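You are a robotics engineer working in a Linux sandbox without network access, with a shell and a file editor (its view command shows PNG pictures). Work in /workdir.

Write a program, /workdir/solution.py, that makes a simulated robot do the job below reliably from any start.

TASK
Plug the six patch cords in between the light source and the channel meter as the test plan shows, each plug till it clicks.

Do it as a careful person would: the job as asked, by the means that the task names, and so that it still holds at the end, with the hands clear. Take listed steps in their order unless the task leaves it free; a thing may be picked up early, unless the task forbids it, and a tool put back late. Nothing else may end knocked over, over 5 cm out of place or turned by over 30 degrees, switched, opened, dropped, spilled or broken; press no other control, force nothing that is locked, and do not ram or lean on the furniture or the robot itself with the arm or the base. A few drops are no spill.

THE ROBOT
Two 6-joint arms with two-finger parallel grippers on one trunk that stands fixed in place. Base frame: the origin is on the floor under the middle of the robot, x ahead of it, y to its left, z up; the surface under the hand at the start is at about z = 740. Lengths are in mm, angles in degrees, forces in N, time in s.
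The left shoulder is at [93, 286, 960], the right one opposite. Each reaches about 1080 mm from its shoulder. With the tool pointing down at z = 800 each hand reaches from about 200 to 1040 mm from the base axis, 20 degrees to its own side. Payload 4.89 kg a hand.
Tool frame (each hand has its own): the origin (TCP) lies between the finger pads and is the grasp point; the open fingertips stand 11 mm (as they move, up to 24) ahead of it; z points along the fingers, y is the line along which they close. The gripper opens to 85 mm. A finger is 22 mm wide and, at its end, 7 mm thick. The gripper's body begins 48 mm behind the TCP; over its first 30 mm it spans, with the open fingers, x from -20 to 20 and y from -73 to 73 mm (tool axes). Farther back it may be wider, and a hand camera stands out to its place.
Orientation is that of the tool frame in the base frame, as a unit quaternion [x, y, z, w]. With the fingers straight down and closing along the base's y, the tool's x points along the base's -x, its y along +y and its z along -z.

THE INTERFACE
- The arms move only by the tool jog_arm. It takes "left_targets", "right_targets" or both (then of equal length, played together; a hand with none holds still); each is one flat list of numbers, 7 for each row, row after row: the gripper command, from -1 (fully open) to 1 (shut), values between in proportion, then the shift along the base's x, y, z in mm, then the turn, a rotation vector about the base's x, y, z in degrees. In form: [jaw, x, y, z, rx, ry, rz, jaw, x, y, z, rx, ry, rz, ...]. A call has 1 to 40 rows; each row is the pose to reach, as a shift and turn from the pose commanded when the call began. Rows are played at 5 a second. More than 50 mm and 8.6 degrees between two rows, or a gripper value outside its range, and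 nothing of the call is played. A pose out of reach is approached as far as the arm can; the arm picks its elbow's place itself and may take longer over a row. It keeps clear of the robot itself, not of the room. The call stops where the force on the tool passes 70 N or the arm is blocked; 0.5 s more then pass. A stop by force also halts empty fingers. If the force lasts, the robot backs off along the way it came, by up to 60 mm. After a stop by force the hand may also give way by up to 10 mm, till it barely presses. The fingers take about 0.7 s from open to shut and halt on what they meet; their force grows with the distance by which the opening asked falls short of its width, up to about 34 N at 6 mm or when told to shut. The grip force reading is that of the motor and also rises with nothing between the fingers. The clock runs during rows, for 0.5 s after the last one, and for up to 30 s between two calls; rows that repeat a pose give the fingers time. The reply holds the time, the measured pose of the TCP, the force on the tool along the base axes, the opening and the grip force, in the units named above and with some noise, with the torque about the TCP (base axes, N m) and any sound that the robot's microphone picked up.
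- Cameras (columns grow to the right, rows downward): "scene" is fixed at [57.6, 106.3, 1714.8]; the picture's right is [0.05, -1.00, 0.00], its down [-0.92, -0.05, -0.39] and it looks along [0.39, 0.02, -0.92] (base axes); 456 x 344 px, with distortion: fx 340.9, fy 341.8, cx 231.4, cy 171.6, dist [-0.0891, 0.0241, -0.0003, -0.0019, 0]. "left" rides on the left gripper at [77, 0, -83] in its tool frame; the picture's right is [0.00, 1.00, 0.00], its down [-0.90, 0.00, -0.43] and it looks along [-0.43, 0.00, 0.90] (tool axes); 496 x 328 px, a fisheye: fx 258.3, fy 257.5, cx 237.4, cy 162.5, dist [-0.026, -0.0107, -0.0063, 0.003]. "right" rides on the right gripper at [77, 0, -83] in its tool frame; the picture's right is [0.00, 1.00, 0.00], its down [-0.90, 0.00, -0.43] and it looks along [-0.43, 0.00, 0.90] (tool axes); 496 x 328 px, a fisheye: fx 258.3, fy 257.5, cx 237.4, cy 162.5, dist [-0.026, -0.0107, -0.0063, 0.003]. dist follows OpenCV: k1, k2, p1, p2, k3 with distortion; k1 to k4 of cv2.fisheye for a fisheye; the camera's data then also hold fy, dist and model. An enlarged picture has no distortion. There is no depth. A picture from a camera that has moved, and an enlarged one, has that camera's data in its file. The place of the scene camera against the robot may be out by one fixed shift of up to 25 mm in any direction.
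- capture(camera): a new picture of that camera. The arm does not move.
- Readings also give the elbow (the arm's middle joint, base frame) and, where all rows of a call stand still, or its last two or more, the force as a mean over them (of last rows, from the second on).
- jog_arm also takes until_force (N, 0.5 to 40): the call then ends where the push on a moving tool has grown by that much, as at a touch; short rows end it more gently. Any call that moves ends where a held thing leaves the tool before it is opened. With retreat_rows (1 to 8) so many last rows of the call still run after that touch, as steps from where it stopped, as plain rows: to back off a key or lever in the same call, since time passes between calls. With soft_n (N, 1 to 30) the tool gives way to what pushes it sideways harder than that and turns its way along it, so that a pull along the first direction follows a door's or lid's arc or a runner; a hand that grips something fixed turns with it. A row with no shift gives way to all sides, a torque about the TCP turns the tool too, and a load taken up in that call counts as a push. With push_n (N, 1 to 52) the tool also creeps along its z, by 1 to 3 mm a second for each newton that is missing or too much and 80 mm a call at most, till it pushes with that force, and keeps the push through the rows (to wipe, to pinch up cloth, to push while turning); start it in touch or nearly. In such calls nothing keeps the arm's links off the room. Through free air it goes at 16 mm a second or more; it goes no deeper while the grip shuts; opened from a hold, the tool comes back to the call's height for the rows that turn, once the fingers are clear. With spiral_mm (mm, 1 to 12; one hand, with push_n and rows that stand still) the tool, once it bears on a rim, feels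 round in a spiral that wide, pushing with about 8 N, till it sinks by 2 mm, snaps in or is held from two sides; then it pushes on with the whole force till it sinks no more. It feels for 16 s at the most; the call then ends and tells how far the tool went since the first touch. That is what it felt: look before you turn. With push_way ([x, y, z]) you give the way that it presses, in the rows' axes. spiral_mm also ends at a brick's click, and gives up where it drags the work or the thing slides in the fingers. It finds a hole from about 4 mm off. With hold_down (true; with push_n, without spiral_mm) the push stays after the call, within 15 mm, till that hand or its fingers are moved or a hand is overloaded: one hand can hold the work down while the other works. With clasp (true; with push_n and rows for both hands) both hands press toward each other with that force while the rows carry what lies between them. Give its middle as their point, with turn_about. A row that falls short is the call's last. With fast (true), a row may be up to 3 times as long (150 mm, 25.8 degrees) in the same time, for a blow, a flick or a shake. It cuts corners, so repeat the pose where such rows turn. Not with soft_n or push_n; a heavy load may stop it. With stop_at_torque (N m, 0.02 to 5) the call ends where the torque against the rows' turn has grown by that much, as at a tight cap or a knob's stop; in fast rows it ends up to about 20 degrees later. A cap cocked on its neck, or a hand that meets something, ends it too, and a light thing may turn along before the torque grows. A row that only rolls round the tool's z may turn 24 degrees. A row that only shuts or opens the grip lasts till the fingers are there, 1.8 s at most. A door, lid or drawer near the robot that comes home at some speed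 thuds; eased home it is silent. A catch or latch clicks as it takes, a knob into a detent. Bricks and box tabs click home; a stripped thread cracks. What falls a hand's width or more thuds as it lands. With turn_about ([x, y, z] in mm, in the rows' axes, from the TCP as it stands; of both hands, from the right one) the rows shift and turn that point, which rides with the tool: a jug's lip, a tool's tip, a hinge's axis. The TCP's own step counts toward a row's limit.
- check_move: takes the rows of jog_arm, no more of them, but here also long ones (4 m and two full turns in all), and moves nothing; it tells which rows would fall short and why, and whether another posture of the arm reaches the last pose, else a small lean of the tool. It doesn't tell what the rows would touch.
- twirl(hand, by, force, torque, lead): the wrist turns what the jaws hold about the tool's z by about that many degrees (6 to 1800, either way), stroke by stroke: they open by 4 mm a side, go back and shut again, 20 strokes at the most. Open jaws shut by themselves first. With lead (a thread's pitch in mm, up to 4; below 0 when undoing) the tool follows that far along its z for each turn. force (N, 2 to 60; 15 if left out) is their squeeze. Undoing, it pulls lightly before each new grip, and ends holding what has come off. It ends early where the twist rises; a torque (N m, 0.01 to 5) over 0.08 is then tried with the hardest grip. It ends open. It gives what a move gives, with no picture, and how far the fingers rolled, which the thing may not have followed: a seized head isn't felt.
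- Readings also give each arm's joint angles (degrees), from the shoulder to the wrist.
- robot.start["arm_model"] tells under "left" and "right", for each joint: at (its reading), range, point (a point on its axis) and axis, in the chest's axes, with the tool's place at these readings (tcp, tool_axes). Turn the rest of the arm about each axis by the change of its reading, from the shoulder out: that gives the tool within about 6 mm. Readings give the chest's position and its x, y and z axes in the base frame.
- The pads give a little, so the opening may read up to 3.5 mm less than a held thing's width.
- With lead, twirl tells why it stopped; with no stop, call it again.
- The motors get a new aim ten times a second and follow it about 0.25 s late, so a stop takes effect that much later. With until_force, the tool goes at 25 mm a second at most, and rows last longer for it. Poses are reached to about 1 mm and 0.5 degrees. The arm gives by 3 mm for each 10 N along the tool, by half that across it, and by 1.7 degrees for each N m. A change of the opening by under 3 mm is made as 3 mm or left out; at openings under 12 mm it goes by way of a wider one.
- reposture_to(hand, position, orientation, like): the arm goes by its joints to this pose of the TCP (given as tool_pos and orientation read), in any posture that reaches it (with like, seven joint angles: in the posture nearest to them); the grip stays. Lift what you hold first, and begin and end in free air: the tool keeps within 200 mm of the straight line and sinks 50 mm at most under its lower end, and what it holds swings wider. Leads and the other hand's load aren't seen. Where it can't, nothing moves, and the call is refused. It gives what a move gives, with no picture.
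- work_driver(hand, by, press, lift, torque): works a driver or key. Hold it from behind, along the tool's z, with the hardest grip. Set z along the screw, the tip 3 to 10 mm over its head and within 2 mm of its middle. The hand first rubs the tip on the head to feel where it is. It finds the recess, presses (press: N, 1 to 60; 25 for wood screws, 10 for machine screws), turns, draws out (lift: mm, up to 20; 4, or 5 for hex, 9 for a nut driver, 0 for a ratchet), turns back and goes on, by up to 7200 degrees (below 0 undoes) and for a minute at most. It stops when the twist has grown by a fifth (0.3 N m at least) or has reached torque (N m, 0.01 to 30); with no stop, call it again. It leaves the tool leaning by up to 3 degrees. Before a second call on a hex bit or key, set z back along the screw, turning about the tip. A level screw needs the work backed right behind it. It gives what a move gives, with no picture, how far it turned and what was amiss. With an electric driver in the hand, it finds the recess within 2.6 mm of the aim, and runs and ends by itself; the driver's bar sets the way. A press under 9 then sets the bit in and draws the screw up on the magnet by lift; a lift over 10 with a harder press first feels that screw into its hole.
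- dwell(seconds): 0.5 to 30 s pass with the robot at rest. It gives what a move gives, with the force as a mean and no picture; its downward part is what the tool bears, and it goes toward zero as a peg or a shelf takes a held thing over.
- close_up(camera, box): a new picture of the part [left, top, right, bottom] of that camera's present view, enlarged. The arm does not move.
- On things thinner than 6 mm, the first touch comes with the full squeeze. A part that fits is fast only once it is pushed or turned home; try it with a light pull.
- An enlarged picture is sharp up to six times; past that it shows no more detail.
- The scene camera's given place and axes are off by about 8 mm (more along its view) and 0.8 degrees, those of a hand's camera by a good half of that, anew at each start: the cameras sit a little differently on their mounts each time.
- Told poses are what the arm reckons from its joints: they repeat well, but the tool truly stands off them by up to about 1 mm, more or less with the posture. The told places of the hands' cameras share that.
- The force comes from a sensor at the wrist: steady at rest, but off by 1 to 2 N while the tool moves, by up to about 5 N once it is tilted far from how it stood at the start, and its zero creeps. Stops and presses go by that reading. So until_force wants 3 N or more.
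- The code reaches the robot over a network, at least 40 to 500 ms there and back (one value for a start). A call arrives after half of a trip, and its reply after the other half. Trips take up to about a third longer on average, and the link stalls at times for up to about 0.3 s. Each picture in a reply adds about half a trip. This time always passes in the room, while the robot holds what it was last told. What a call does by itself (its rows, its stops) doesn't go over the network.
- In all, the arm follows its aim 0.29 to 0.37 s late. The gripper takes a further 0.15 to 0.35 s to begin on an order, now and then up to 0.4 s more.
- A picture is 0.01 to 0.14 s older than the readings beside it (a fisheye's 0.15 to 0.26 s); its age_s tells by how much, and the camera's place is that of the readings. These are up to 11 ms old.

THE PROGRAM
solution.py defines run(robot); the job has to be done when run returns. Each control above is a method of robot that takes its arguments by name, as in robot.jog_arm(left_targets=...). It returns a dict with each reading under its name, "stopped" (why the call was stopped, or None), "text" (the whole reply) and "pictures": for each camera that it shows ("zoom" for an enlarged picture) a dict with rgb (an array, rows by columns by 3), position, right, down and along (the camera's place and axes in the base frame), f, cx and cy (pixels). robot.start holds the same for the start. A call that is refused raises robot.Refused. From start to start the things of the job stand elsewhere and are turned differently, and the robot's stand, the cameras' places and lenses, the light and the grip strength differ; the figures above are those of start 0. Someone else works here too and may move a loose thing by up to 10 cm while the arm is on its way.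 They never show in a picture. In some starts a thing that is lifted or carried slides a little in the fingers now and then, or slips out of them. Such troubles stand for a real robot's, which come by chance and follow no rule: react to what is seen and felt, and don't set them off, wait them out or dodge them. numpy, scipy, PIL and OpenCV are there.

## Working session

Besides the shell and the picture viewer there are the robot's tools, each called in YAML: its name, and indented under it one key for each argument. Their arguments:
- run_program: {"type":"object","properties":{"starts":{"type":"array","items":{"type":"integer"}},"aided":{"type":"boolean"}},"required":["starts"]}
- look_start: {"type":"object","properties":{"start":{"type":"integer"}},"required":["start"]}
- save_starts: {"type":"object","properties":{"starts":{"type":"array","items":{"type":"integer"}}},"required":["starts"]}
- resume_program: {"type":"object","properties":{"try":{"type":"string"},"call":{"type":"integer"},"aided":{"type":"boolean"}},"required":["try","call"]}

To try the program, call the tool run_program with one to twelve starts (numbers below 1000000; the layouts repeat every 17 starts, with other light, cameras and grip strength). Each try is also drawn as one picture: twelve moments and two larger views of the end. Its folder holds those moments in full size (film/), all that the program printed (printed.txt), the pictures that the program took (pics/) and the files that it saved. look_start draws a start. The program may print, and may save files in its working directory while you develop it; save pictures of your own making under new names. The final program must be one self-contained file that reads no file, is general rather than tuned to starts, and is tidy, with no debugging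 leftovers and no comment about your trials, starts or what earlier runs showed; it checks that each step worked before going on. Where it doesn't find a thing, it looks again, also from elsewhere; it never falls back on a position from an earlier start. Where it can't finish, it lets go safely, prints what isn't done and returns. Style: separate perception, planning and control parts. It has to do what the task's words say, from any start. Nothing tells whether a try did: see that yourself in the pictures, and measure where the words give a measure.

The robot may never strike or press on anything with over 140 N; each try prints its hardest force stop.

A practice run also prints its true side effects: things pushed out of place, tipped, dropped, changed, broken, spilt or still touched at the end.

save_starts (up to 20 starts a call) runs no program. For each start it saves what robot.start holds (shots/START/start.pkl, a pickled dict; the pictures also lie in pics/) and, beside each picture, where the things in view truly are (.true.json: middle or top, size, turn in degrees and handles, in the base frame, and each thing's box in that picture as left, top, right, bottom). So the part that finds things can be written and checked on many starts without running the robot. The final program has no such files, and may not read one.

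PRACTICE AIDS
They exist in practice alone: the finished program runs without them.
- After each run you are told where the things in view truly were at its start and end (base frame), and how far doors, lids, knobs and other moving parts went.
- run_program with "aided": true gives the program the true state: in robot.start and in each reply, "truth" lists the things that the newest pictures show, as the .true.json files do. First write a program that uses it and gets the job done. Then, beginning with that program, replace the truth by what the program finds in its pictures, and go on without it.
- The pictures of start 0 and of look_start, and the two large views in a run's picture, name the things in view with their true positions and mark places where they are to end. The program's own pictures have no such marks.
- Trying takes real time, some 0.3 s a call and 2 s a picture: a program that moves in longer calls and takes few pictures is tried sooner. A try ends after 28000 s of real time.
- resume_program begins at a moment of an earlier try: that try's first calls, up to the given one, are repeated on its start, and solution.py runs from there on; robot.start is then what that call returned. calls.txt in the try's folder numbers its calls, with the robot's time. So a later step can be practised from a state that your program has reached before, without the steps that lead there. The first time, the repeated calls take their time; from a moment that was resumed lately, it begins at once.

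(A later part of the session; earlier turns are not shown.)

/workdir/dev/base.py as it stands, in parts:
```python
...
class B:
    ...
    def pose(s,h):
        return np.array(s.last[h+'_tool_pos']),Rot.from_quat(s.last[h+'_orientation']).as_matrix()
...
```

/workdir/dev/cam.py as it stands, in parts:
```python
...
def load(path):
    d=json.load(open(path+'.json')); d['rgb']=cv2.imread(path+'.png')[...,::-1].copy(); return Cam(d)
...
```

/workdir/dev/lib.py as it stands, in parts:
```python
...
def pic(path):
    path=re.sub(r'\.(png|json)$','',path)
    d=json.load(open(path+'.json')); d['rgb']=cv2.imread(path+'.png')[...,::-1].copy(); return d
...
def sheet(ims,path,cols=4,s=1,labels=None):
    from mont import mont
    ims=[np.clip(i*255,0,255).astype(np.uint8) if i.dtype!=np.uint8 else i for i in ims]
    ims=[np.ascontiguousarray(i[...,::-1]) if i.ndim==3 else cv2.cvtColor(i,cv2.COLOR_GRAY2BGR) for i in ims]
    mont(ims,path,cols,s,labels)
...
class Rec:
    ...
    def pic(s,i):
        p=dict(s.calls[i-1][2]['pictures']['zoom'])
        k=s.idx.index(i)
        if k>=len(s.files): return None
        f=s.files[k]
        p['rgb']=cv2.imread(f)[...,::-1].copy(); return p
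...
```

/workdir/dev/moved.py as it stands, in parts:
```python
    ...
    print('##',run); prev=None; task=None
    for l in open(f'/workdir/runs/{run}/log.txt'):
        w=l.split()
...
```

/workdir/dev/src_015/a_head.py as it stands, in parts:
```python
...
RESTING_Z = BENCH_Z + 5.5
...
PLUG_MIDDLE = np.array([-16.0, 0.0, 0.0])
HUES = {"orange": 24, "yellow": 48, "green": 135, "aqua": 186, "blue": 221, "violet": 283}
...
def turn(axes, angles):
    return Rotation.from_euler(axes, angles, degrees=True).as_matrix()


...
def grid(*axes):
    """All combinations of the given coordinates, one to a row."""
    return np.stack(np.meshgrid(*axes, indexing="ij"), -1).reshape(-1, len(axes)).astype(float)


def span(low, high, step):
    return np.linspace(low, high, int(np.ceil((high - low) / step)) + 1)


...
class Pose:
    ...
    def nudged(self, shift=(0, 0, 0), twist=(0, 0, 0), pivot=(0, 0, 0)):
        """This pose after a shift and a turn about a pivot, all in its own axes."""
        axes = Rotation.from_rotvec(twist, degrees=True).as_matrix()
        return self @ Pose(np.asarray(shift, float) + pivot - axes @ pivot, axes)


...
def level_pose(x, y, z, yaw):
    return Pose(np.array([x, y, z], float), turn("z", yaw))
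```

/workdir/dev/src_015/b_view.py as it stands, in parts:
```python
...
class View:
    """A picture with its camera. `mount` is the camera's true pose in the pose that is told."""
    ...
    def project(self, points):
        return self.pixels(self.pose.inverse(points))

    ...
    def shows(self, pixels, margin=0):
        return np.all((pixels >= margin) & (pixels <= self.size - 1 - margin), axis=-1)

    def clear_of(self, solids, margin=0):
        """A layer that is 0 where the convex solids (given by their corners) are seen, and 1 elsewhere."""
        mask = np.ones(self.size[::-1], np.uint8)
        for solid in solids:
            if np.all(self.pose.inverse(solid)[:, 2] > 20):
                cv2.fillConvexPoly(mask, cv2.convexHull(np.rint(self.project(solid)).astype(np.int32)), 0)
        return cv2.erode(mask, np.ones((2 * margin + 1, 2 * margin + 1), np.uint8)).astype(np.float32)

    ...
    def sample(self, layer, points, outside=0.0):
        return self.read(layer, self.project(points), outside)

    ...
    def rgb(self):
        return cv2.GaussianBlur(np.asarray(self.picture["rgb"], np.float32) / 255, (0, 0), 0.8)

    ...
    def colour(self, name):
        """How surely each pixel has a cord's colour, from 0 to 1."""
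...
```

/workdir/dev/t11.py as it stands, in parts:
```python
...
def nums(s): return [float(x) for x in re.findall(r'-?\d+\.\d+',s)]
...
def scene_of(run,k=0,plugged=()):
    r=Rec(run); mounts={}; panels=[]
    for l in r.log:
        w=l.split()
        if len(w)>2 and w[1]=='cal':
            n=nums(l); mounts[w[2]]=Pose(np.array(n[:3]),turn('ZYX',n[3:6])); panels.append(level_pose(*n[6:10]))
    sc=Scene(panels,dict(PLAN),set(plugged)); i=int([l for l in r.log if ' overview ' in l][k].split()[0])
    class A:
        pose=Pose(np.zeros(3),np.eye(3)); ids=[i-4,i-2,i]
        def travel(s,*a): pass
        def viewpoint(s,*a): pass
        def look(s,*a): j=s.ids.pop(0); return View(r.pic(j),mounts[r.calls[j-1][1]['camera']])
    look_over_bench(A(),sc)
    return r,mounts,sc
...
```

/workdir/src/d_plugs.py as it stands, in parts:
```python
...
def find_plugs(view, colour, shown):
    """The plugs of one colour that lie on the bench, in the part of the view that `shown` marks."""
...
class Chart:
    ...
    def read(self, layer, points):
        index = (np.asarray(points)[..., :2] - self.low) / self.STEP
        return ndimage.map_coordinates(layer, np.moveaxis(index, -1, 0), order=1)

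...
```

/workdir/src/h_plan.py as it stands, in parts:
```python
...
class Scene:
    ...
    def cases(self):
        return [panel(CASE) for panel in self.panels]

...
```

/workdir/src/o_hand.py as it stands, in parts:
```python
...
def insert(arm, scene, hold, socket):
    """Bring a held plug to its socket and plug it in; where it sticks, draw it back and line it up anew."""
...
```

run_program:
  starts: [13,22,35,37,38,40,41,42]

```text
start 13: the program ran to its end; ended at 792 s after 422 calls; force stops 0; side effects: none; picture: runs/016_start13/film.png
truly, at the start (base frame, mm): orange patch cord middle [401.0, 277.0, 743.0]; orange plug middle [506.0, 366.0, 746.0], turned -60.0 degrees; orange plug middle [530.0, 324.0, 746.0], turned -60.0 degrees; blue patch cord middle [408.0, 319.0, 742.0]; blue plug middle [536.0, 267.0, 745.0], turned -122.0 degrees; blue plug middle [511.0, 227.0, 745.0], turned -121.0 degrees; teal patch cord middle [407.0, 101.0, 742.0]; teal plug middle [530.0, 165.0, 745.0], turned -72.0 degrees; teal plug middle [543.0, 119.0, 745.0], turned -77.0 degrees; green patch cord middle [395.0, 48.0, 742.0]; green plug middle [531.0, 71.0, 745.0], turned -87.0 degrees; green plug middle [532.0, 24.0, 745.0], turned -91.0 degrees; purple patch cord middle [329.0, -87.0, 743.0]; purple plug middle [433.0, 4.0, 745.0], turned -59.0 degrees; purple plug middle [457.0, -37.0, 745.0], turned -59.0 degrees; yellow patch cord middle [335.0, -163.0, 742.0]
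truly, at the end (base frame, mm): orange patch cord middle [405.0, 189.0, 744.0]; orange plug middle [489.0, 263.0, 745.0], turned 3.0 degrees; orange plug middle [505.0, 235.0, 748.0], turned -64.0 degrees; blue patch cord middle [489.0, 75.0, 756.0]; blue plug middle [584.0, 150.0, 785.0], turned -91.0 degrees; blue plug middle [593.0, -81.0, 785.0], turned -93.0 degrees; teal patch cord middle [499.0, 153.0, 759.0]; teal plug middle [584.0, 330.0, 785.0], turned -89.0 degrees; teal plug middle [595.0, -9.0, 785.0], turned -93.0 degrees; green patch cord middle [501.0, 74.0, 758.0]; green plug middle [584.0, 185.0, 785.0], turned -89.0 degrees; green plug middle [596.0, 27.0, 785.0], turned -90.0 degrees; purple patch cord middle [492.0, 51.0, 761.0]; purple plug middle [584.0, 222.0, 785.0], turned -90.0 degrees; purple plug middle [592.0, -117.0, 785.0], turned -92.0 degrees; yellow patch cord middle [487.0, 172.0, 762.0]
Not done: the orange cord is not in socket 3 from the left on the left instrument; no plug is seen there.
Not done: the orange cord is not in socket 4 from the left on the right instrument; no plug is seen there.
real 1268 s, in calls 1159 s

start 22: the program ran to its end; ended at 992 s after 433 calls; force stops 0; side effects: none; picture: runs/016_start22/film.png
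truly, at the start (base frame, mm): orange patch cord middle [361.0, 307.0, 742.0]; orange plug middle [498.0, 322.0, 745.0], turned -94.0 degrees; orange plug middle [495.0, 274.0, 745.0], turned -94.0 degrees; blue patch cord middle [380.0, 217.0, 742.0]; blue plug middle [517.0, 231.0, 745.0], turned -94.0 degrees; blue plug middle [514.0, 183.0, 745.0], turned -94.0 degrees; teal patch cord middle [368.0, 115.0, 742.0]; teal plug middle [506.0, 121.0, 745.0], turned -98.0 degrees; teal plug middle [499.0, 73.0, 745.0], turned -98.0 degrees; green patch cord middle [371.0, -13.0, 742.0]; green plug middle [506.0, 17.0, 745.0], turned -88.0 degrees; green plug middle [508.0, -31.0, 745.0], turned -88.0 degrees; purple patch cord middle [383.0, -96.0, 742.0]; purple plug middle [517.0, -67.0, 745.0], turned -88.0 degrees; purple plug middle [519.0, -115.0, 745.0], turned -88.0 degrees; yellow patch cord middle [361.0, -173.0, 742.0]
truly, at the end (base frame, mm): orange patch cord middle [483.0, 70.0, 766.0]; orange plug middle [589.0, -90.0, 785.0], turned -95.0 degrees; orange plug middle [586.0, 214.0, 785.0], turned -89.0 degrees; blue patch cord middle [496.0, 17.0, 761.0]; blue plug middle [585.0, -126.0, 785.0], turned -96.0 degrees; blue plug middle [588.0, 106.0, 785.0], turned -89.0 degrees; teal patch cord middle [491.0, 111.0, 764.0]; teal plug middle [585.0, 286.0, 785.0], turned -88.0 degrees; teal plug middle [592.0, -54.0, 785.0], turned -96.0 degrees; green patch cord middle [474.0, 44.0, 757.0]; green plug middle [587.0, 142.0, 785.0], turned -88.0 degrees; green plug middle [595.0, -18.0, 785.0], turned -95.0 degrees; purple patch cord middle [487.0, 10.0, 763.0]; purple plug middle [587.0, 178.0, 785.0], turned -89.0 degrees; purple plug middle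 [582.0, -162.0, 785.0], turned -96.0 degrees; yellow patch cord middle [483.0, 121.0, 767.0]
All six cords are plugged in as the test plan shows.
real 1445 s, in calls 1373 s

start 35: the program ran to its end; ended at 939 s after 447 calls; force stops 0; side effects: none; picture: runs/016_start35/film.png
truly, at the start (base frame, mm): orange patch cord middle [326.0, 319.0, 742.0]; orange plug middle [463.0, 301.0, 745.0], turned -108.0 degrees; orange plug middle [448.0, 255.0, 745.0], turned -108.0 degrees; blue patch cord middle [347.0, 215.0, 742.0]; blue plug middle [483.0, 193.0, 745.0], turned -108.0 degrees; blue plug middle [467.0, 148.0, 745.0], turned -113.0 degrees; teal patch cord middle [369.0, 134.0, 742.0]; teal plug middle [500.0, 90.0, 745.0], turned -120.0 degrees; teal plug middle [477.0, 47.0, 745.0], turned -120.0 degrees; green patch cord middle [344.0, -90.0, 742.0]; green plug middle [461.0, -16.0, 745.0], turned -69.0 degrees; green plug middle [477.0, -61.0, 745.0], turned -70.0 degrees; purple patch cord middle [339.0, -133.0, 743.0]; purple plug middle [476.0, -110.0, 745.0], turned -89.0 degrees; purple plug middle [473.0, -157.0, 745.0], turned -92.0 degrees; yellow patch cord middle [343.0, -223.0, 742.0]
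truly, at the end (base frame, mm): orange patch cord middle [433.0, 15.0, 773.0]; orange plug middle [535.0, -142.0, 785.0], turned -97.0 degrees; orange plug middle [530.0, 164.0, 785.0], turned -91.0 degrees; blue patch cord middle [428.0, -40.0, 770.0]; blue plug middle [531.0, -177.0, 785.0], turned -97.0 degrees; blue plug middle [528.0, 56.0, 785.0], turned -91.0 degrees; teal patch cord middle [440.0, 67.0, 760.0]; teal plug middle [531.0, 236.0, 785.0], turned -90.0 degrees; teal plug middle [540.0, -106.0, 785.0], turned -97.0 degrees; green patch cord middle [411.0, 28.0, 757.0]; green plug middle [529.0, 93.0, 785.0], turned -91.0 degrees; green plug middle [544.0, -70.0, 785.0], turned -97.0 degrees; purple patch cord middle [434.0, -40.0, 760.0]; purple plug middle [529.0, 128.0, 785.0], turned -90.0 degrees; purple plug middle [527.0, -213.0, 785.0], turned -97.0 degrees; yellow patch cord middle [432.0, 75.0, 767.0]
All six cords are plugged in as the test plan shows.
real 1378 s, in calls 1296 s

start 37: the program ran to its end; ended at 981 s after 446 calls; force stops 0; side effects: none; picture: runs/016_start37/film.png
truly, at the start (base frame, mm): orange patch cord middle [354.0, 334.0, 742.0]; orange plug middle [482.0, 384.0, 745.0], turned -78.0 degrees; orange plug middle [492.0, 337.0, 745.0], turned -78.0 degrees; blue patch cord middle [356.0, 261.0, 743.0]; blue plug middle [489.0, 228.0, 745.0], turned -111.0 degrees; blue plug middle [472.0, 184.0, 745.0], turned -112.0 degrees; teal patch cord middle [359.0, 76.0, 744.0]; teal plug middle [482.0, 132.0, 745.0], turned -79.0 degrees; teal plug middle [498.0, 87.0, 745.0], turned -77.0 degrees; green patch cord middle [364.0, 44.0, 742.0]; green plug middle [499.0, 43.0,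 745.0], turned -93.0 degrees; green plug middle [495.0, -5.0, 745.0], turned -102.0 degrees; purple patch cord middle [334.0, -34.0, 742.0]; purple plug middle [469.0, -61.0, 745.0], turned -111.0 degrees; purple plug middle [452.0, -106.0, 745.0], turned -111.0 degrees; yellow patch cord middle [262.0, -240.0, 742.0]
truly, at the end (base frame, mm): orange patch cord middle [447.0, 51.0, 768.0]; orange plug middle [541.0, -106.0, 785.0], turned -88.0 degrees; orange plug middle [534.0, 208.0, 785.0], turned -90.0 degrees; blue patch cord middle [432.0, -21.0, 763.0]; blue plug middle [543.0, -142.0, 785.0], turned -88.0 degrees; blue plug middle [534.0, 100.0, 785.0], turned -90.0 degrees; teal patch cord middle [450.0, 106.0, 759.0]; teal plug middle [534.0, 280.0, 785.0], turned -90.0 degrees; teal plug middle [539.0, -70.0, 785.0], turned -87.0 degrees; green patch cord middle [432.0, 25.0, 763.0]; green plug middle [534.0, 136.0, 785.0], turned -89.0 degrees; green plug middle [537.0, -34.0, 785.0], turned -87.0 degrees; purple patch cord middle [447.0, -8.0, 767.0]; purple plug middle [534.0, 172.0, 785.0], turned -89.0 degrees; purple plug middle [545.0, -178.0, 785.0], turned -87.0 degrees; yellow patch cord middle [421.0, 110.0, 768.0]
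All six cords are plugged in as the test plan shows.
real 1469 s, in calls 1388 s

start 38: the program ran to its end; ended at 789 s after 423 calls; force stops 0; side effects: none; picture: runs/016_start38/film.png
truly, at the start (base frame, mm): orange patch cord middle [324.0, 267.0, 742.0]; orange plug middle [461.0, 275.0, 745.0], turned -97.0 degrees; orange plug middle [456.0, 228.0, 745.0], turned -97.0 degrees; blue patch cord middle [343.0, 92.0, 743.0]; blue plug middle [451.0, 178.0, 745.0], turned -60.0 degrees; blue plug middle [473.0, 137.0, 745.0], turned -64.0 degrees; teal patch cord middle [344.0, 25.0, 743.0]; teal plug middle [476.0, 61.0, 745.0], turned -84.0 degrees; teal plug middle [481.0, 14.0, 745.0], turned -87.0 degrees; green patch cord middle [331.0, -17.0, 743.0]; green plug middle [466.0, -25.0, 745.0], turned -97.0 degrees; green plug middle [460.0, -72.0, 745.0], turned -104.0 degrees; purple patch cord middle [325.0, -132.0, 742.0]; purple plug middle [462.0, -122.0, 745.0], turned -96.0 degrees; purple plug middle [458.0, -170.0, 745.0], turned -96.0 degrees; yellow patch cord middle [265.0, -258.0, 742.0]
truly, at the end (base frame, mm): orange patch cord middle [417.0, 1.0, 771.0]; orange plug middle [513.0, -156.0, 785.0], turned -92.0 degrees; orange plug middle [511.0, 155.0, 785.0], turned -89.0 degrees; blue patch cord middle [425.0, -64.0, 765.0]; blue plug middle [512.0, -192.0, 785.0], turned -92.0 degrees; blue plug middle [511.0, 47.0, 785.0], turned -89.0 degrees; teal patch cord middle [418.0, 47.0, 760.0]; teal plug middle [510.0, 227.0, 785.0], turned -89.0 degrees; teal plug middle [513.0, -119.0, 785.0], turned -92.0 degrees; green patch cord middle [388.0, -5.0, 754.0]; green plug middle [511.0, 83.0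, 785.0], turned -89.0 degrees; green plug middle [514.0, -84.0, 785.0], turned -92.0 degrees; purple patch cord middle [423.0, -59.0, 760.0]; purple plug middle [511.0, 120.0, 785.0], turned -89.0 degrees; purple plug middle [511.0, -228.0, 785.0], turned -92.0 degrees; yellow patch cord middle [411.0, 68.0, 762.0]
All six cords are plugged in as the test plan shows.
real 1327 s, in calls 1248 s

start 40: the program ran to its end; ended at 813 s after 423 calls; force stops 0; side effects: none; picture: runs/016_start40/film.png
truly, at the start (base frame, mm): orange patch cord middle [400.0, 157.0, 742.0]; orange plug middle [506.0, 245.0, 745.0], turned -61.0 degrees; orange plug middle [530.0, 203.0, 745.0], turned -61.0 degrees; blue patch cord middle [366.0, 73.0, 742.0]; blue plug middle [501.0, 105.0, 745.0], turned -87.0 degrees; blue plug middle [503.0, 57.0, 745.0], turned -87.0 degrees; teal patch cord middle [396.0, -11.0, 742.0]; teal plug middle [531.0, 15.0, 745.0], turned -89.0 degrees; teal plug middle [532.0, -33.0, 745.0], turned -89.0 degrees; green patch cord middle [349.0, -77.0, 742.0]; green plug middle [486.0, -65.0, 745.0], turned -95.0 degrees; green plug middle [482.0, -112.0, 745.0], turned -95.0 degrees; purple patch cord middle [368.0, -171.0, 742.0]; purple plug middle [506.0, -162.0, 745.0], turned -96.0 degrees; purple plug middle [501.0, -210.0, 745.0], turned -96.0 degrees; yellow patch cord middle [346.0, -232.0, 742.0]
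truly, at the end (base frame, mm): orange patch cord middle [490.0, -42.0, 771.0]; orange plug middle [588.0, -195.0, 785.0], turned -93.0 degrees; orange plug middle [584.0, 108.0, 785.0], turned -90.0 degrees; blue patch cord middle [497.0, -102.0, 764.0]; blue plug middle [587.0, -230.0, 785.0], turned -93.0 degrees; blue plug middle [584.0, 0.0, 785.0], turned -90.0 degrees; teal patch cord middle [489.0, 7.0, 760.0]; teal plug middle [584.0, 180.0, 785.0], turned -89.0 degrees; teal plug middle [590.0, -158.0, 785.0], turned -94.0 degrees; green patch cord middle [470.0, -69.0, 757.0]; green plug middle [584.0, 36.0, 785.0], turned -89.0 degrees; green plug middle [591.0, -122.0, 785.0], turned -93.0 degrees; purple patch cord middle [489.0, -99.0, 762.0]; purple plug middle [584.0, 72.0, 785.0], turned -89.0 degrees; purple plug middle [585.0, -266.0, 785.0], turned -93.0 degrees; yellow patch cord middle [484.0, 24.0, 761.0]
All six cords are plugged in as the test plan shows.
real 1259 s, in calls 1184 s

start 41: the program ran to its end; ended at 1227 s after 591 calls; force stops 0; side effects: none; picture: runs/016_start41/film.png
truly, at the start (base frame, mm): orange patch cord middle [331.0, 243.0, 742.0]; orange plug middle [466.0, 269.0, 745.0], turned -89.0 degrees; orange plug middle [467.0, 221.0, 745.0], turned -89.0 degrees; blue patch cord middle [301.0, 180.0, 743.0]; blue plug middle [439.0, 188.0, 745.0], turned -96.0 degrees; blue plug middle [433.0, 140.0, 745.0], turned -98.0 degrees; teal patch cord middle [337.0, 117.0, 742.0]; teal plug middle [470.0, 80.0, 745.0], turned -115.0 degrees; teal plug middle [449.0, 36.0, 745.0], turned -117.0 degrees; green patch cord middle [286.0, -15.0, 742.0]; green plug middle [424.0, -14.0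, 745.0], turned -99.0 degrees; green plug middle [416.0, -61.0, 745.0], turned -100.0 degrees; purple patch cord middle [280.0, -130.0, 743.0]; purple plug middle [418.0, -110.0, 745.0], turned -92.0 degrees; purple plug middle [414.0, -158.0, 746.0], turned -92.0 degrees; yellow patch cord middle [344.0, -175.0, 742.0]
truly, at the end (base frame, mm): orange patch cord middle [435.0, -2.0, 768.0]; orange plug middle [531.0, -158.0, 785.0], turned -95.0 degrees; orange plug middle [530.0, 153.0, 785.0], turned -85.0 degrees; blue patch cord middle [443.0, -55.0, 761.0]; blue plug middle [528.0, -193.0, 785.0], turned -95.0 degrees; blue plug middle [538.0, 46.0, 785.0], turned -86.0 degrees; teal patch cord middle [453.0, 40.0, 755.0]; teal plug middle [526.0, 225.0, 785.0], turned -86.0 degrees; teal plug middle [534.0, -122.0, 785.0], turned -94.0 degrees; green patch cord middle [416.0, 7.0, 753.0]; green plug middle [535.0, 82.0, 785.0], turned -86.0 degrees; green plug middle [536.0, -86.0, 785.0], turned -93.0 degrees; purple patch cord middle [456.0, -45.0, 768.0]; purple plug middle [533.0, 118.0, 785.0], turned -86.0 degrees; purple plug middle [525.0, -229.0, 785.0], turned -97.0 degrees; yellow patch cord middle [442.0, 30.0, 768.0]
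All six cords are plugged in as the test plan shows.
real 2160 s, in calls 2034 s

start 42: the program ran to its end; ended at 897 s after 424 calls; force stops 0; side effects: none; picture: runs/016_start42/film.png
truly, at the start (base frame, mm): orange patch cord middle [372.0, 307.0, 742.0]; orange plug middle [510.0, 300.0, 745.0], turned -103.0 degrees; orange plug middle [499.0, 253.0, 745.0], turned -103.0 degrees; blue patch cord middle [379.0, 101.0, 743.0]; blue plug middle [502.0, 162.0, 745.0], turned -73.0 degrees; blue plug middle [516.0, 117.0, 745.0], turned -73.0 degrees; teal patch cord middle [397.0, 59.0, 742.0]; teal plug middle [536.0, 69.0, 745.0], turned -96.0 degrees; teal plug middle [528.0, 22.0, 745.0], turned -96.0 degrees; green patch cord middle [372.0, -36.0, 742.0]; green plug middle [510.0, -28.0, 745.0], turned -97.0 degrees; green plug middle [504.0, -75.0, 745.0], turned -97.0 degrees; purple patch cord middle [340.0, -153.0, 742.0]; purple plug middle [475.0, -125.0, 745.0], turned -88.0 degrees; purple plug middle [477.0, -173.0, 745.0], turned -88.0 degrees; yellow patch cord middle [402.0, -310.0, 742.0]
truly, at the end (base frame, mm): orange patch cord middle [478.0, 2.0, 772.0]; orange plug middle [584.0, -148.0, 785.0], turned -90.0 degrees; orange plug middle [564.0, 155.0, 785.0], turned -90.0 degrees; blue patch cord middle [479.0, -44.0, 760.0]; blue plug middle [584.0, -183.0, 785.0], turned -91.0 degrees; blue plug middle [563.0, 47.0, 785.0], turned -90.0 degrees; teal patch cord middle [479.0, 45.0, 762.0]; teal plug middle [564.0, 226.0, 785.0], turned -89.0 degrees; teal plug middle [584.0, -112.0, 785.0], turned -90.0 degrees; green patch cord middle [457.0, -16.0, 757.0]; green plug middle [563.0, 82.0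, 785.0], turned -90.0 degrees; green plug middle [584.0, -76.0, 785.0], turned -90.0 degrees; purple patch cord middle [479.0, -56.0, 761.0]; purple plug middle [563.0, 118.0, 785.0], turned -89.0 degrees; purple plug middle [584.0, -220.0, 785.0], turned -91.0 degrees; yellow patch cord middle [471.0, 68.0, 763.0]
All six cords are plugged in as the test plan shows.
real 1309 s, in calls 1247 s
```

```bash
cd /workdir && python3 dev/brief.py 016_start13 016_start41 | cut -c1-230; for s in 22 35 37 38 40 42; do echo "## $s"; python3 dev/brief.py 016_start$s | grep -E "route|!|DRAG|LAY|SPIRAL|back|inspect|closed|short" | cut -c1-150; done; grep -c "shed" runs/016*/log.txt; grep -h "hooked\|held back" runs/016*/log.txt | cut -c1-120
```

```text
## 016_start13

  38 gre2 t1 @43(532,22,-1) | 6.3/2N -2.4/12N*
  68 oraC t1 !no plug is seen there
  78 oraC t2 !no plug is seen there
  87 oraC t3 !no plug is seen there
  96 greE t1 @101(530,70,2) | 7.9/6N -1.1/15N*
 126 vio6 t1 @132(458,-38,31) | 8.1/5N -1.2/13N*
 157 aqu3 t1 @162(543,123,-6) | 8.4/7N -0.9/14N*
 187 blu5 t1 @193(511,225,-32) | 7.6/5N -1.3/16N*
 218 bluF t1 @223(539,268,-25) | 7.3/5N -1.7/14N*
 250 ora4 t4 !no plug is seen there
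 259 aquA t1 @264(530,164,17) route4 back24 | 8.1/4N -0.0/17N*
 292 vioD t1 @297(432,3,30) back24 | 6.8/4N -1.3/15N*
 323 yel1 t1 @328(467,-127,4) | 8.2/5N -0.2/16N*
 353 ora4 t5 !no plug is seen there
 362 ora4 t6 DRAG
 379 yelB t1 @384(472,-175,2) | 7.5/1N -1.8/14N*
413 inspect 0 {0: -1.8, 1: -0.5, 2: None, 3: -0.5, 4: -0.1, 5: -0.2}
421 inspect 1 {0: -0.5, 1: 0.1, 2: -0.3, 3: None, 4: -0.0, 5: -0.1}
## 016_start41

  38 aquA t1 @44(471,80,-25) | 7.8/6N -0.2/18N*
  69 greE t1 @74(425,-14,-10) | 8.4/7N -0.6/17N*
  99 aqu3 t1 @104(450,36,-27) | 9.5/-0Ns -1.1/17N*
 129 gre2 t1 @135(417,-60,-7) back24 | 7.8/6N -0.4/16N*
 161 vio6 t1 @166(415,-156,-2) | 7.2/4N -0.8/14N*
 193 yel1 t1 @198(474,-222,-31 z7 p1 r-4 s0.8) route4 back24 | 9.8/-0Ns | 8.4/7N -0.6/16N*
 240 vioD t1 @245(418,-107,-12 z7 p1 r-6 s0.7) route4 short2 back24 !the cord holds back LAY
 280 vioD t2 @285(499,-92,-23 z13 p21 r-4 s0.7) DRAG
 301 vioD t3 DRAG
 318 bluF t1 @324(435,146,-27) route5 back24 | 7.8/7N -0.8/17N*
 353 blu5 t1 @358(440,190,-12) back24 | 7.1/2N -1.5/11N*
 387 oraC t1 @392(468,221,1) route5 back24 | 7.6/5N -0.5/18N*
 421 yelB t1 @426(453,-263,-50) | 6.8/4N -0.8/15N*
 454 vioD t4 @459(460,-83,5 z12 p9 r-31 s0.7) route4 back24 | 12.4/-0Ns !something lies in fron LAY
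 510 ora4 t1 @515(467,269,1) | 8.1/5N -0.9/13N*
 541 vioD t5 @546(454,28,0 z13 p-9 r-12 s0.8) route5 back24 | 7.0/2N -1.6/14N*
581 inspect 0 {0: -1.7, 1: -0.2, 2: -0.4, 3: -0.5, 4: -0.2, 5: -0.3}
590 inspect 1 {0: 0.2, 1: 1.1, 2: 0.2, 3: -0.2, 4: 0.1, 5: 0.7}
## 22
 217 blu5 t1 @222(517,231,-8) route4 | 7.1/3N -1.6/14N*
 287 vio6 t1 @292(519,-115,3) route5 back24 | 8.1/4N -1.6/15N*
 323 vioD t1 @328(517,-67,2) route5 back24 | 7.2/4N -0.7/13N*
423 inspect 0 {0: -0.1, 1: -0.4, 2: -0.5, 3: -0.4, 4: -1.9, 5: -0.2}
432 inspect 1 {0: 0.0, 1: 0.2, 2: 0.1, 3: -0.0, 4: 0.0, 5: -0.0}
## 35
 246 aqu3 t1 @251(477,48,-30 z7 p2 r-2 s0.7) route4 back24 | 7.1/5N -1.1/16N*
 283 oraC t1 !no plug is seen there
 292 oraC t2 !no plug is seen there
 301 oraC t3 !no plug is seen there
437 inspect 0 {0: -2.0, 1: -0.6, 2: -0.5, 3: -0.6, 4: -0.5, 5: -0.3}
446 inspect 1 {0: -0.2, 1: -0.0, 2: -0.2, 3: -0.6, 4: -0.4, 5: -0.3}
## 37
 231 aquA t1 @237(482,133,11) route4 back24 | 9.5/0Ns -0.3/15N*
 267 vioD t1 @272(468,-61,-23) route4 back24 | 6.8/3N -1.5/12N*
436 inspect 0 {0: -1.7, 1: -0.4, 2: -0.3, 3: -0.2, 4: -1.7, 5: -0.1}
445 inspect 1 {0: -0.4, 1: -0.2, 2: -0.4, 3: -0.5, 4: -0.5, 5: -0.6}
## 38
 342 oraC t1 @348(456,227,-7) route4 back24 | 6.7/3N -1.7/14N*
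413 inspect 0 {0: 0.4, 1: 0.1, 2: 0.0, 3: -0.0, 4: 0.3, 5: 0.3}
422 inspect 1 {0: -0.2, 1: 0.1, 2: -0.0, 3: -0.2, 4: -0.0, 5: 0.1}
## 40
413 inspect 0 {0: -1.7, 1: -0.2, 2: -0.4, 3: -0.5, 4: -0.2, 5: -0.3}
422 inspect 1 {0: -0.2, 1: 0.1, 2: 0.1, 3: -0.3, 4: 0.1, 5: -0.1}
## 42
 254 blu5 t1 @259(502,162,15) route5 | 8.3/7N -0.6/15N*
414 inspect 0 {0: -1.9, 1: -0.5, 2: -0.6, 3: -0.4, 4: -1.8, 5: -1.8}
423 inspect 1 {0: -0.2, 1: 0.0, 2: -0.3, 3: -0.6, 4: -0.3, 5: -0.3}
runs/016_start13/log.txt:0
runs/016_start22/log.txt:0
runs/016_start35/log.txt:0
runs/016_start37/log.txt:0
runs/016_start38/log.txt:0
runs/016_start40/log.txt:0
runs/016_start41/log.txt:2
runs/016_start42/log.txt:0
 257 held back [480.70 -91.70 862.50] [-0.20 -3.00 -0.50] 
 265 held back [469.90 -93.00 870.30] [0.70 -3.80 -1.20] 
```

```bash
cd /workdir && cat > dev/t19.py <<'E'
import sys; sys.path.insert(0,'/workdir/dev')
__name__='x'
exec(open('/workdir/dev/t11.py').read())
ims=[];labs=[]
for run,a,b in [('016_start13',69,73),('016_start35',284,288)]:
    r,m,sc=scene_of(run,0)
    for i,(name,kw,rep,dt) in enumerate(r.calls,1):
        if a<=i<=b and name=='close_up':
            v=View(r.pic(i),m[kw['camera']]); print(run,i,[(p.middle,round(p.pose.yaw),round(p.score,2)) for p in find_plugs(v,'orange',v.clear_of(sc.cases(),2))])
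            ims+=[v.rgb,v.colour('orange'),v.colour('yellow')]; labs+=[str(i),'or','ye']
            h,s,val=v.hsv; mk=(s>0.4)&(h>5)&(h<70); 
            print(np.percentile(h[mk],[5,25,50,75,95]),np.percentile(s[mk],[5,50,95]),np.percentile(v.rgb[mk],[5,25,50,75,95],axis=0).T)
sheet(ims,'/workdir/v/a.png',3,.7,labs)
E
python3 dev/t19.py
```

```text
016_start13 72 [(array([504.32, 363.95, 745.5 ]), 30, 1.0)]
[19.34 24.7  28.93 30.   32.84] [0.42 0.52 0.65] [[0.55 0.88 0.99 1.   1.  ]
 [0.37 0.57 0.72 0.74 0.8 ]
 [0.26 0.34 0.46 0.49 0.56]]
016_start35 286 [(array([400.38, 322.33, 745.5 ]), -180, 0.19)]
[25.43 27.46 28.28 28.78 29.38] [0.41 0.45 0.61] [[0.55 0.79 0.9  0.93 0.94]
 [0.38 0.55 0.67 0.72 0.73]
 [0.26 0.33 0.49 0.54 0.55]]
016_start35 288 [(array([446.54, 254.86, 745.5 ]), -18, 0.95), (array([461.44, 301.02, 745.5 ]), -18, 0.91)]
[23.78 25.02 25.58 26.01 26.57] [0.41 0.47 0.53] [[0.45 0.56 0.65 0.72 0.77]
 [0.33 0.41 0.47 0.53 0.56]
 [0.25 0.3  0.34 0.38 0.4 ]]
```

View /workdir/v/a.png

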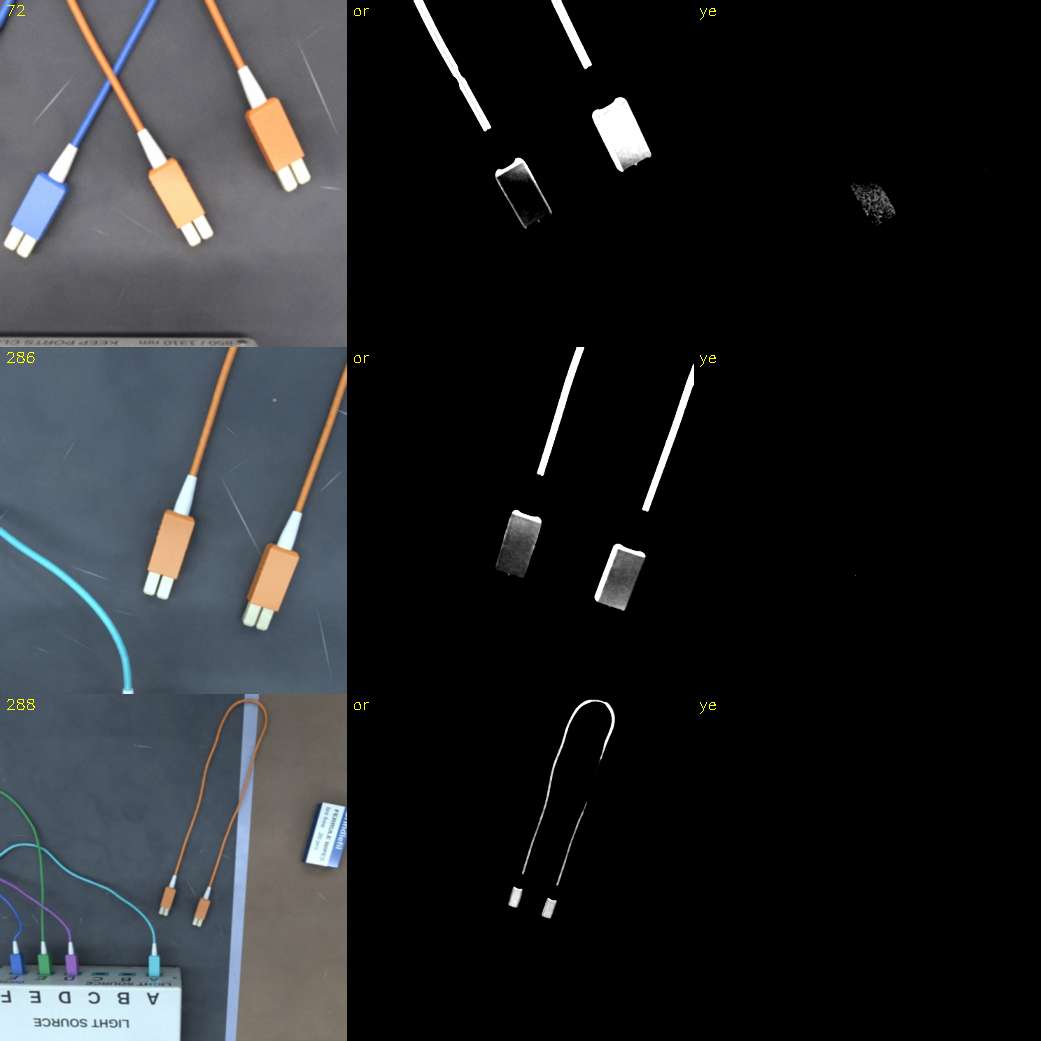

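```bash
cd /workdir && cat > dev/t20.py <<'E'
import sys; sys.path.insert(0,'/workdir/dev')
__name__='x'
exec(open('/workdir/dev/t11.py').read())
rows=[]
for run in sorted(d for d in os.listdir('/workdir/runs') if d[:3]>='013'):
    try: r=Rec(run)
    except Exception: continue
    mounts={}
    for l in r.log:
        w=l.split()
        if len(w)>2 and w[1]=='cal': n=nums(l); mounts[w[2]]=Pose(np.array(n[:3]),turn('ZYX',n[3:6]))
    if len(mounts)<2: continue
    def view(j):
        p=r.pic(j); return None if p is None else View(p,mounts[r.calls[j-1][1]['camera']])
    def rgb(v,P): return np.median(np.stack([v.sample(v.rgb[...,q],P,np.nan) for q in range(3)],-1),axis=0)
    def take(v,j,kind,colour,pose):
        if v is None or not v.shows(v.project(pose([[-50,0,0],[20,0,0]])),3).all(): return
        rows.append(dict(run=run,j=j,cam=r.calls[j-1][1]['camera'],kind=kind,colour=colour,
          top=rgb(v,pose(grid(span(-22,-5,2),span(-3,3,2),[5.3]))),tip=rgb(v,pose(grid([4,5,6,7],[-3,3],[2.6]))),boot=rgb(v,pose(grid([-31,-33,-35],[0],[3]))),
          mat=rgb(v,pose(grid(span(-50,10,5),[-24,-18,18,24],[-5]))),p35=np.percentile(v.pale,35)))
    colour=None; cur=[]
    for l in r.log:
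        w=l.split()
        if len(w)<2 or not w[0].isdigit(): continue
        j=int(w[0])
        if w[1]=='overview':
            cur=[(next(c for c in HUES if c[:2]==m[0]),float(m[1]),*map(float,m[2:])) for m in re.findall(r'(\w\w)(\d\.\d\d)/\d\.\d\((-?\d+),(-?\d+),(-?\d+)\)',l)]
            if j<140:
              for k in (j-4,j-2,j):
                v=view(k)
                if v is None: continue
                for c,s,x,y,a in cur:
                    if s>0.85: take(v,k,'over',c,level_pose(x,y,RESTING_Z,a).nudged(-PLUG_MIDDLE))
                if v.pose.p[1]>150:
                    P=grid(span(330,420,10),[v.pose.p[1]+165,v.pose.p[1]+180],[740]); 
                    rows.append(dict(run=run,j=k,cam=r.calls[k-1][1]['camera'],kind='over',colour='wood',top=rgb(v,P),mat=rgb(v,grid(span(330,420,10),v.pose.p[1]+span(-150,-50,10),[740])),p35=np.percentile(v.pale,35)))
        if w[1]=='=====': colour=w[2]
        if w[1]=='above': n=nums(l); take(view(j),j,'above',colour,level_pose(*n[:4]).nudged(-PLUG_MIDDLE))
        if w[1]=='behind' and 'True' in l: n=nums(l); take(view(j),j,'behind',colour,level_pose(*n[:4]).nudged(-PLUG_MIDDLE))
        if w[1]=='SETBACK' and 'no plug is seen' in l:
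            v=view(j)
            for c,s,x,y,a in cur:
                if c==colour: take(v,j,'above',c,level_pose(x,y,RESTING_Z,a).nudged(-PLUG_MIDDLE))
pickle.dump(rows,open('/workdir/dev/colours.pkl','wb'))
seen=set()
for run in sorted({x['run'] for x in rows}):
    if run[4:] in seen: continue
    seen.add(run[4:]); out=run[9:].ljust(3)
    for cam in ('left','right'):
        s=[x for x in rows if x['run']==run and x['cam']==cam and 'boot' in x]
        if not s: continue
        m=np.array([x['mat']/x['mat'][1] for x in s]); b=np.array([x['boot']/x['boot'][1] for x in s if x['boot'].max()<.97]+[[np.nan]*3])
        out+=f" | {cam[0]} mat {np.nanmedian(m,0)[::2]} sd {np.nanstd(m,0)[2]:.2f} boot {np.nanmedian(b,0)[::2]}"
    w=[x for x in rows if x['run']==run and x['colour']=='wood']
    print(out,'wood',np.nanmedian([x['top'] for x in w],0),np.nanmedian([x['mat'][1] for x in w]).round(2))
E
python3 dev/t20.py 2>&1 | grep -v Warn
```

```text
0   | l mat [1.   1.08] sd 0.02 boot [1.01 1.01] | r mat [0.98 1.12] sd 0.00 boot [1.   1.05] wood [0.45 0.37 0.33] 0.29
11  | l mat [0.98 1.05] sd 0.01 boot [0.99 0.99] | r mat [0.98 1.06] sd 0.01 boot [0.99 1.  ] wood [0.48 0.4  0.34] 0.32
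12  | l mat [0.96 1.08] sd 0.01 boot [0.98 1.02] | r mat [1.   1.07] sd 0.01 boot [1.01 1.01] wood [0.42 0.35 0.31] 0.26
13  | l mat [1.   1.04] sd 0.01 boot [1.01 0.99] | r mat [1.   1.03] sd 0.01 boot [1.01 0.98] wood [0.55 0.44 0.38] 0.35
14  | l mat [0.98 1.07] sd 0.01 boot [1.   1.01] | r mat [0.96 1.08] sd 0.01 boot [0.98 1.01] wood [0.43 0.36 0.32] 0.29
2   | l mat [0.98 1.06] sd 0.01 boot [1. 1.] | r mat [1.   1.05] sd 0.01 boot [1.01 0.99] wood [0.36 0.3  0.25] 0.26
22  | l mat [0.97 1.1 ] sd 0.01 boot [0.99 1.03] | r mat [0.99 1.03] sd 0.01 boot [1.01 0.97] wood [0.43 0.35 0.31] 0.28
26  | l mat [1.02 1.02] sd 0.01 boot [1.03 0.97] | r mat [0.98 1.05] sd 0.01 boot [1.   0.99] wood [0.43 0.35 0.3 ] 0.29
27  | l mat [1.01 1.03] sd 0.03 boot [1.03 0.98] | r mat [1.02 1.02] sd 0.01 boot [1.03 0.97] wood [0.44 0.35 0.3 ] 0.3
35  | l mat [0.85 1.15] sd 0.01 boot [0.88 1.08] | r mat [1.   1.04] sd 0.01 boot [1.01 0.98] wood [0.42 0.35 0.29] 0.28
37  | l mat [0.98 1.08] sd 0.04 boot [1.   1.02] | r mat [0.97 1.08] sd 0.02 boot [0.99 1.01] wood [0.56 0.52 0.54] 0.29
38  | l mat [1.   1.05] sd 0.01 boot [1.01 0.99] | r mat [0.95 1.06] sd 0.01 boot [0.97 1.  ] wood [0.43 0.35 0.3 ] 0.28
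40  | l mat [1.01 1.06] sd 0.01 boot [1.02 1.  ] | r mat [0.99 1.04] sd 0.01 boot [1.01 0.99] wood [0.49 0.39 0.33] 0.32
41  | l mat [0.98 1.08] sd 0.01 boot [1.   1.02] | r mat [0.96 1.08] sd 0.03 boot [0.98 1.02] wood [0.46 0.38 0.34] 0.31
42  | l mat [0.97 1.04] sd 0.01 boot [0.99 0.98] | r mat [0.96 1.04] sd 0.01 boot [0.99 0.99] wood [0.43 0.36 0.3 ] 0.27
```

```bash
cd /workdir && cat > dev/t21.py <<'E'
import pickle,numpy as np,cv2,warnings
warnings.simplefilter('ignore'); np.set_printoptions(precision=2,suppress=True,linewidth=200)
rows=pickle.load(open('/workdir/dev/colours.pkl','rb'))
gain={}
for k in {(x['run'],x['cam']) for x in rows}:
    m=np.nanmedian([x['mat']/x['mat'][1] for x in rows if (x['run'],x['cam'])==k and 'boot' in x],0); gain[k]=np.array([.985,1,1.06])/m
def hsv(c): return cv2.cvtColor(np.array(c,np.float32)[None],cv2.COLOR_RGB2HSV)[0]
def show(name,s,key):
    s=[x for x in s if np.isfinite(x[key]).all()]
    c=np.array([x[key]*gain[x['run'],x['cam']] for x in s]); h=hsv(c); ch=h[:,1]*h[:,2]; q=[0,2,50,98,100]
    print(name.ljust(14),str(len(s)).ljust(4),'h',np.percentile(h[:,0],q).round(0),'s',np.percentile(h[:,1],q),'v',np.percentile(h[:,2],q[::2]),'c',np.percentile(ch,q))
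for col in ('orange','yellow','green','aqua','blue','violet'):
    for kind in ('over','above','behind'): show(col+' '+kind,[x for x in rows if x['colour']==col and x['kind']==kind],'top')
show('wood',[x for x in rows if x['colour']=='wood' and x['top'][0]>x['top'][2]*1.1],'top')
for kind in ('over','above','behind'): show('tip '+kind,[x for x in rows if 'tip' in x and x['kind']==kind],'tip')
E
python3 dev/t21.py
```

```text
orange over    212  h [21. 21. 22. 31. 34.] s [0.23 0.24 0.58 0.66 0.67] v [0.49 0.81 0.99] c [0.12 0.13 0.47 0.57 0.58]
orange above   82   h [12. 20. 23. 36. 39.] s [0.35 0.36 0.55 0.73 0.75] v [0.48 0.95 1.11] c [0.18 0.35 0.51 0.64 0.7 ]
orange behind  45   h [22. 23. 24. 25. 26.] s [0.62 0.65 0.69 0.71 0.71] v [0.6  0.84 1.  ] c [0.42 0.46 0.57 0.68 0.69]
yellow over    226  h [46. 46. 47. 51. 63.] s [0.48 0.52 0.58 0.63 0.63] v [0.64 0.84 1.  ] c [0.4  0.41 0.49 0.57 0.59]
yellow above   64   h [47. 47. 49. 62. 62.] s [0.39 0.4  0.54 0.66 0.68] v [0.71 0.96 1.02] c [0.36 0.39 0.51 0.56 0.57]
yellow behind  50   h [47. 47. 48. 62. 62.] s [0.53 0.53 0.68 0.7  0.7 ] v [0.58 0.9  1.  ] c [0.41 0.49 0.59 0.66 0.69]
green over     262  h [131. 132. 133. 133. 136.] s [0.33 0.34 0.38 0.42 0.43] v [0.44 0.63 0.8 ] c [0.16 0.18 0.24 0.28 0.29]
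green above    65   h [110. 132. 133. 134. 135.] s [0.29 0.35 0.37 0.47 0.56] v [0.48 0.71 0.97] c [0.18 0.22 0.27 0.36 0.37]
green behind   54   h [133. 133. 134. 135. 135.] s [0.42 0.49 0.51 0.52 0.53] v [0.51 0.59 0.75] c [0.26 0.26 0.3  0.36 0.37]
aqua over      261  h [176. 185. 186. 187. 188.] s [0.36 0.37 0.41 0.44 0.49] v [0.6  0.8  1.01] c [0.24 0.27 0.32 0.39 0.4 ]
aqua above     67   h [165. 183. 186. 188. 192.] s [0.32 0.37 0.39 0.5  0.5 ] v [0.73 0.85 1.01] c [0.3  0.31 0.34 0.41 0.42]
aqua behind    52   h [184. 185. 186. 187. 187.] s [0.46 0.46 0.49 0.5  0.5 ] v [0.57 0.75 0.88] c [0.29 0.29 0.37 0.43 0.44]
blue over      379  h [221. 222. 223. 224. 306.] s [0.11 0.44 0.49 0.54 0.55] v [0.53 0.74 0.95] c [0.06 0.27 0.37 0.44 0.46]
blue above     70   h [220. 220. 222. 223. 223.] s [0.45 0.45 0.49 0.66 0.68] v [0.61 0.81 1.01] c [0.34 0.34 0.4  0.53 0.58]
blue behind    50   h [220. 220. 221. 222. 222.] s [0.53 0.59 0.62 0.63 0.64] v [0.51 0.73 0.96] c [0.32 0.36 0.46 0.56 0.57]
violet over    376  h [240. 285. 286. 288. 291.] s [0.22 0.32 0.35 0.4  0.41] v [0.47 0.7  0.91] c [0.14 0.19 0.25 0.29 0.3 ]
violet above   55   h [284. 285. 286. 290. 292.] s [0.33 0.33 0.36 0.44 0.48] v [0.58 0.76 0.96] c [0.23 0.24 0.28 0.34 0.34]
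violet behind  45   h [279. 285. 287. 289. 289.] s [0.42 0.42 0.45 0.46 0.46] v [0.61 0.71 0.87] c [0.27 0.28 0.32 0.36 0.36]
wood           89   h [20. 21. 24. 25. 25.] s [0.27 0.28 0.29 0.31 0.32] v [0.31 0.44 0.59] c [0.08 0.09 0.13 0.16 0.17]
tip over       1723 h [ 27.  38.  41.  62. 161.] s [0.05 0.11 0.18 0.2  0.34] v [0.48 0.82 1.04] c [0.04 0.09 0.14 0.17 0.26]
tip above      403  h [ 20.  36.  43. 208. 286.] s [0.01 0.03 0.17 0.21 0.31] v [0.34 0.92 1.15] c [0.   0.03 0.15 0.2  0.28]
tip behind     296  h [ 20.  35.  48. 208. 225.] s [0.02 0.03 0.14 0.21 0.53] v [0.7  0.98 1.16] c [0.01 0.03 0.13 0.19 0.41]
```

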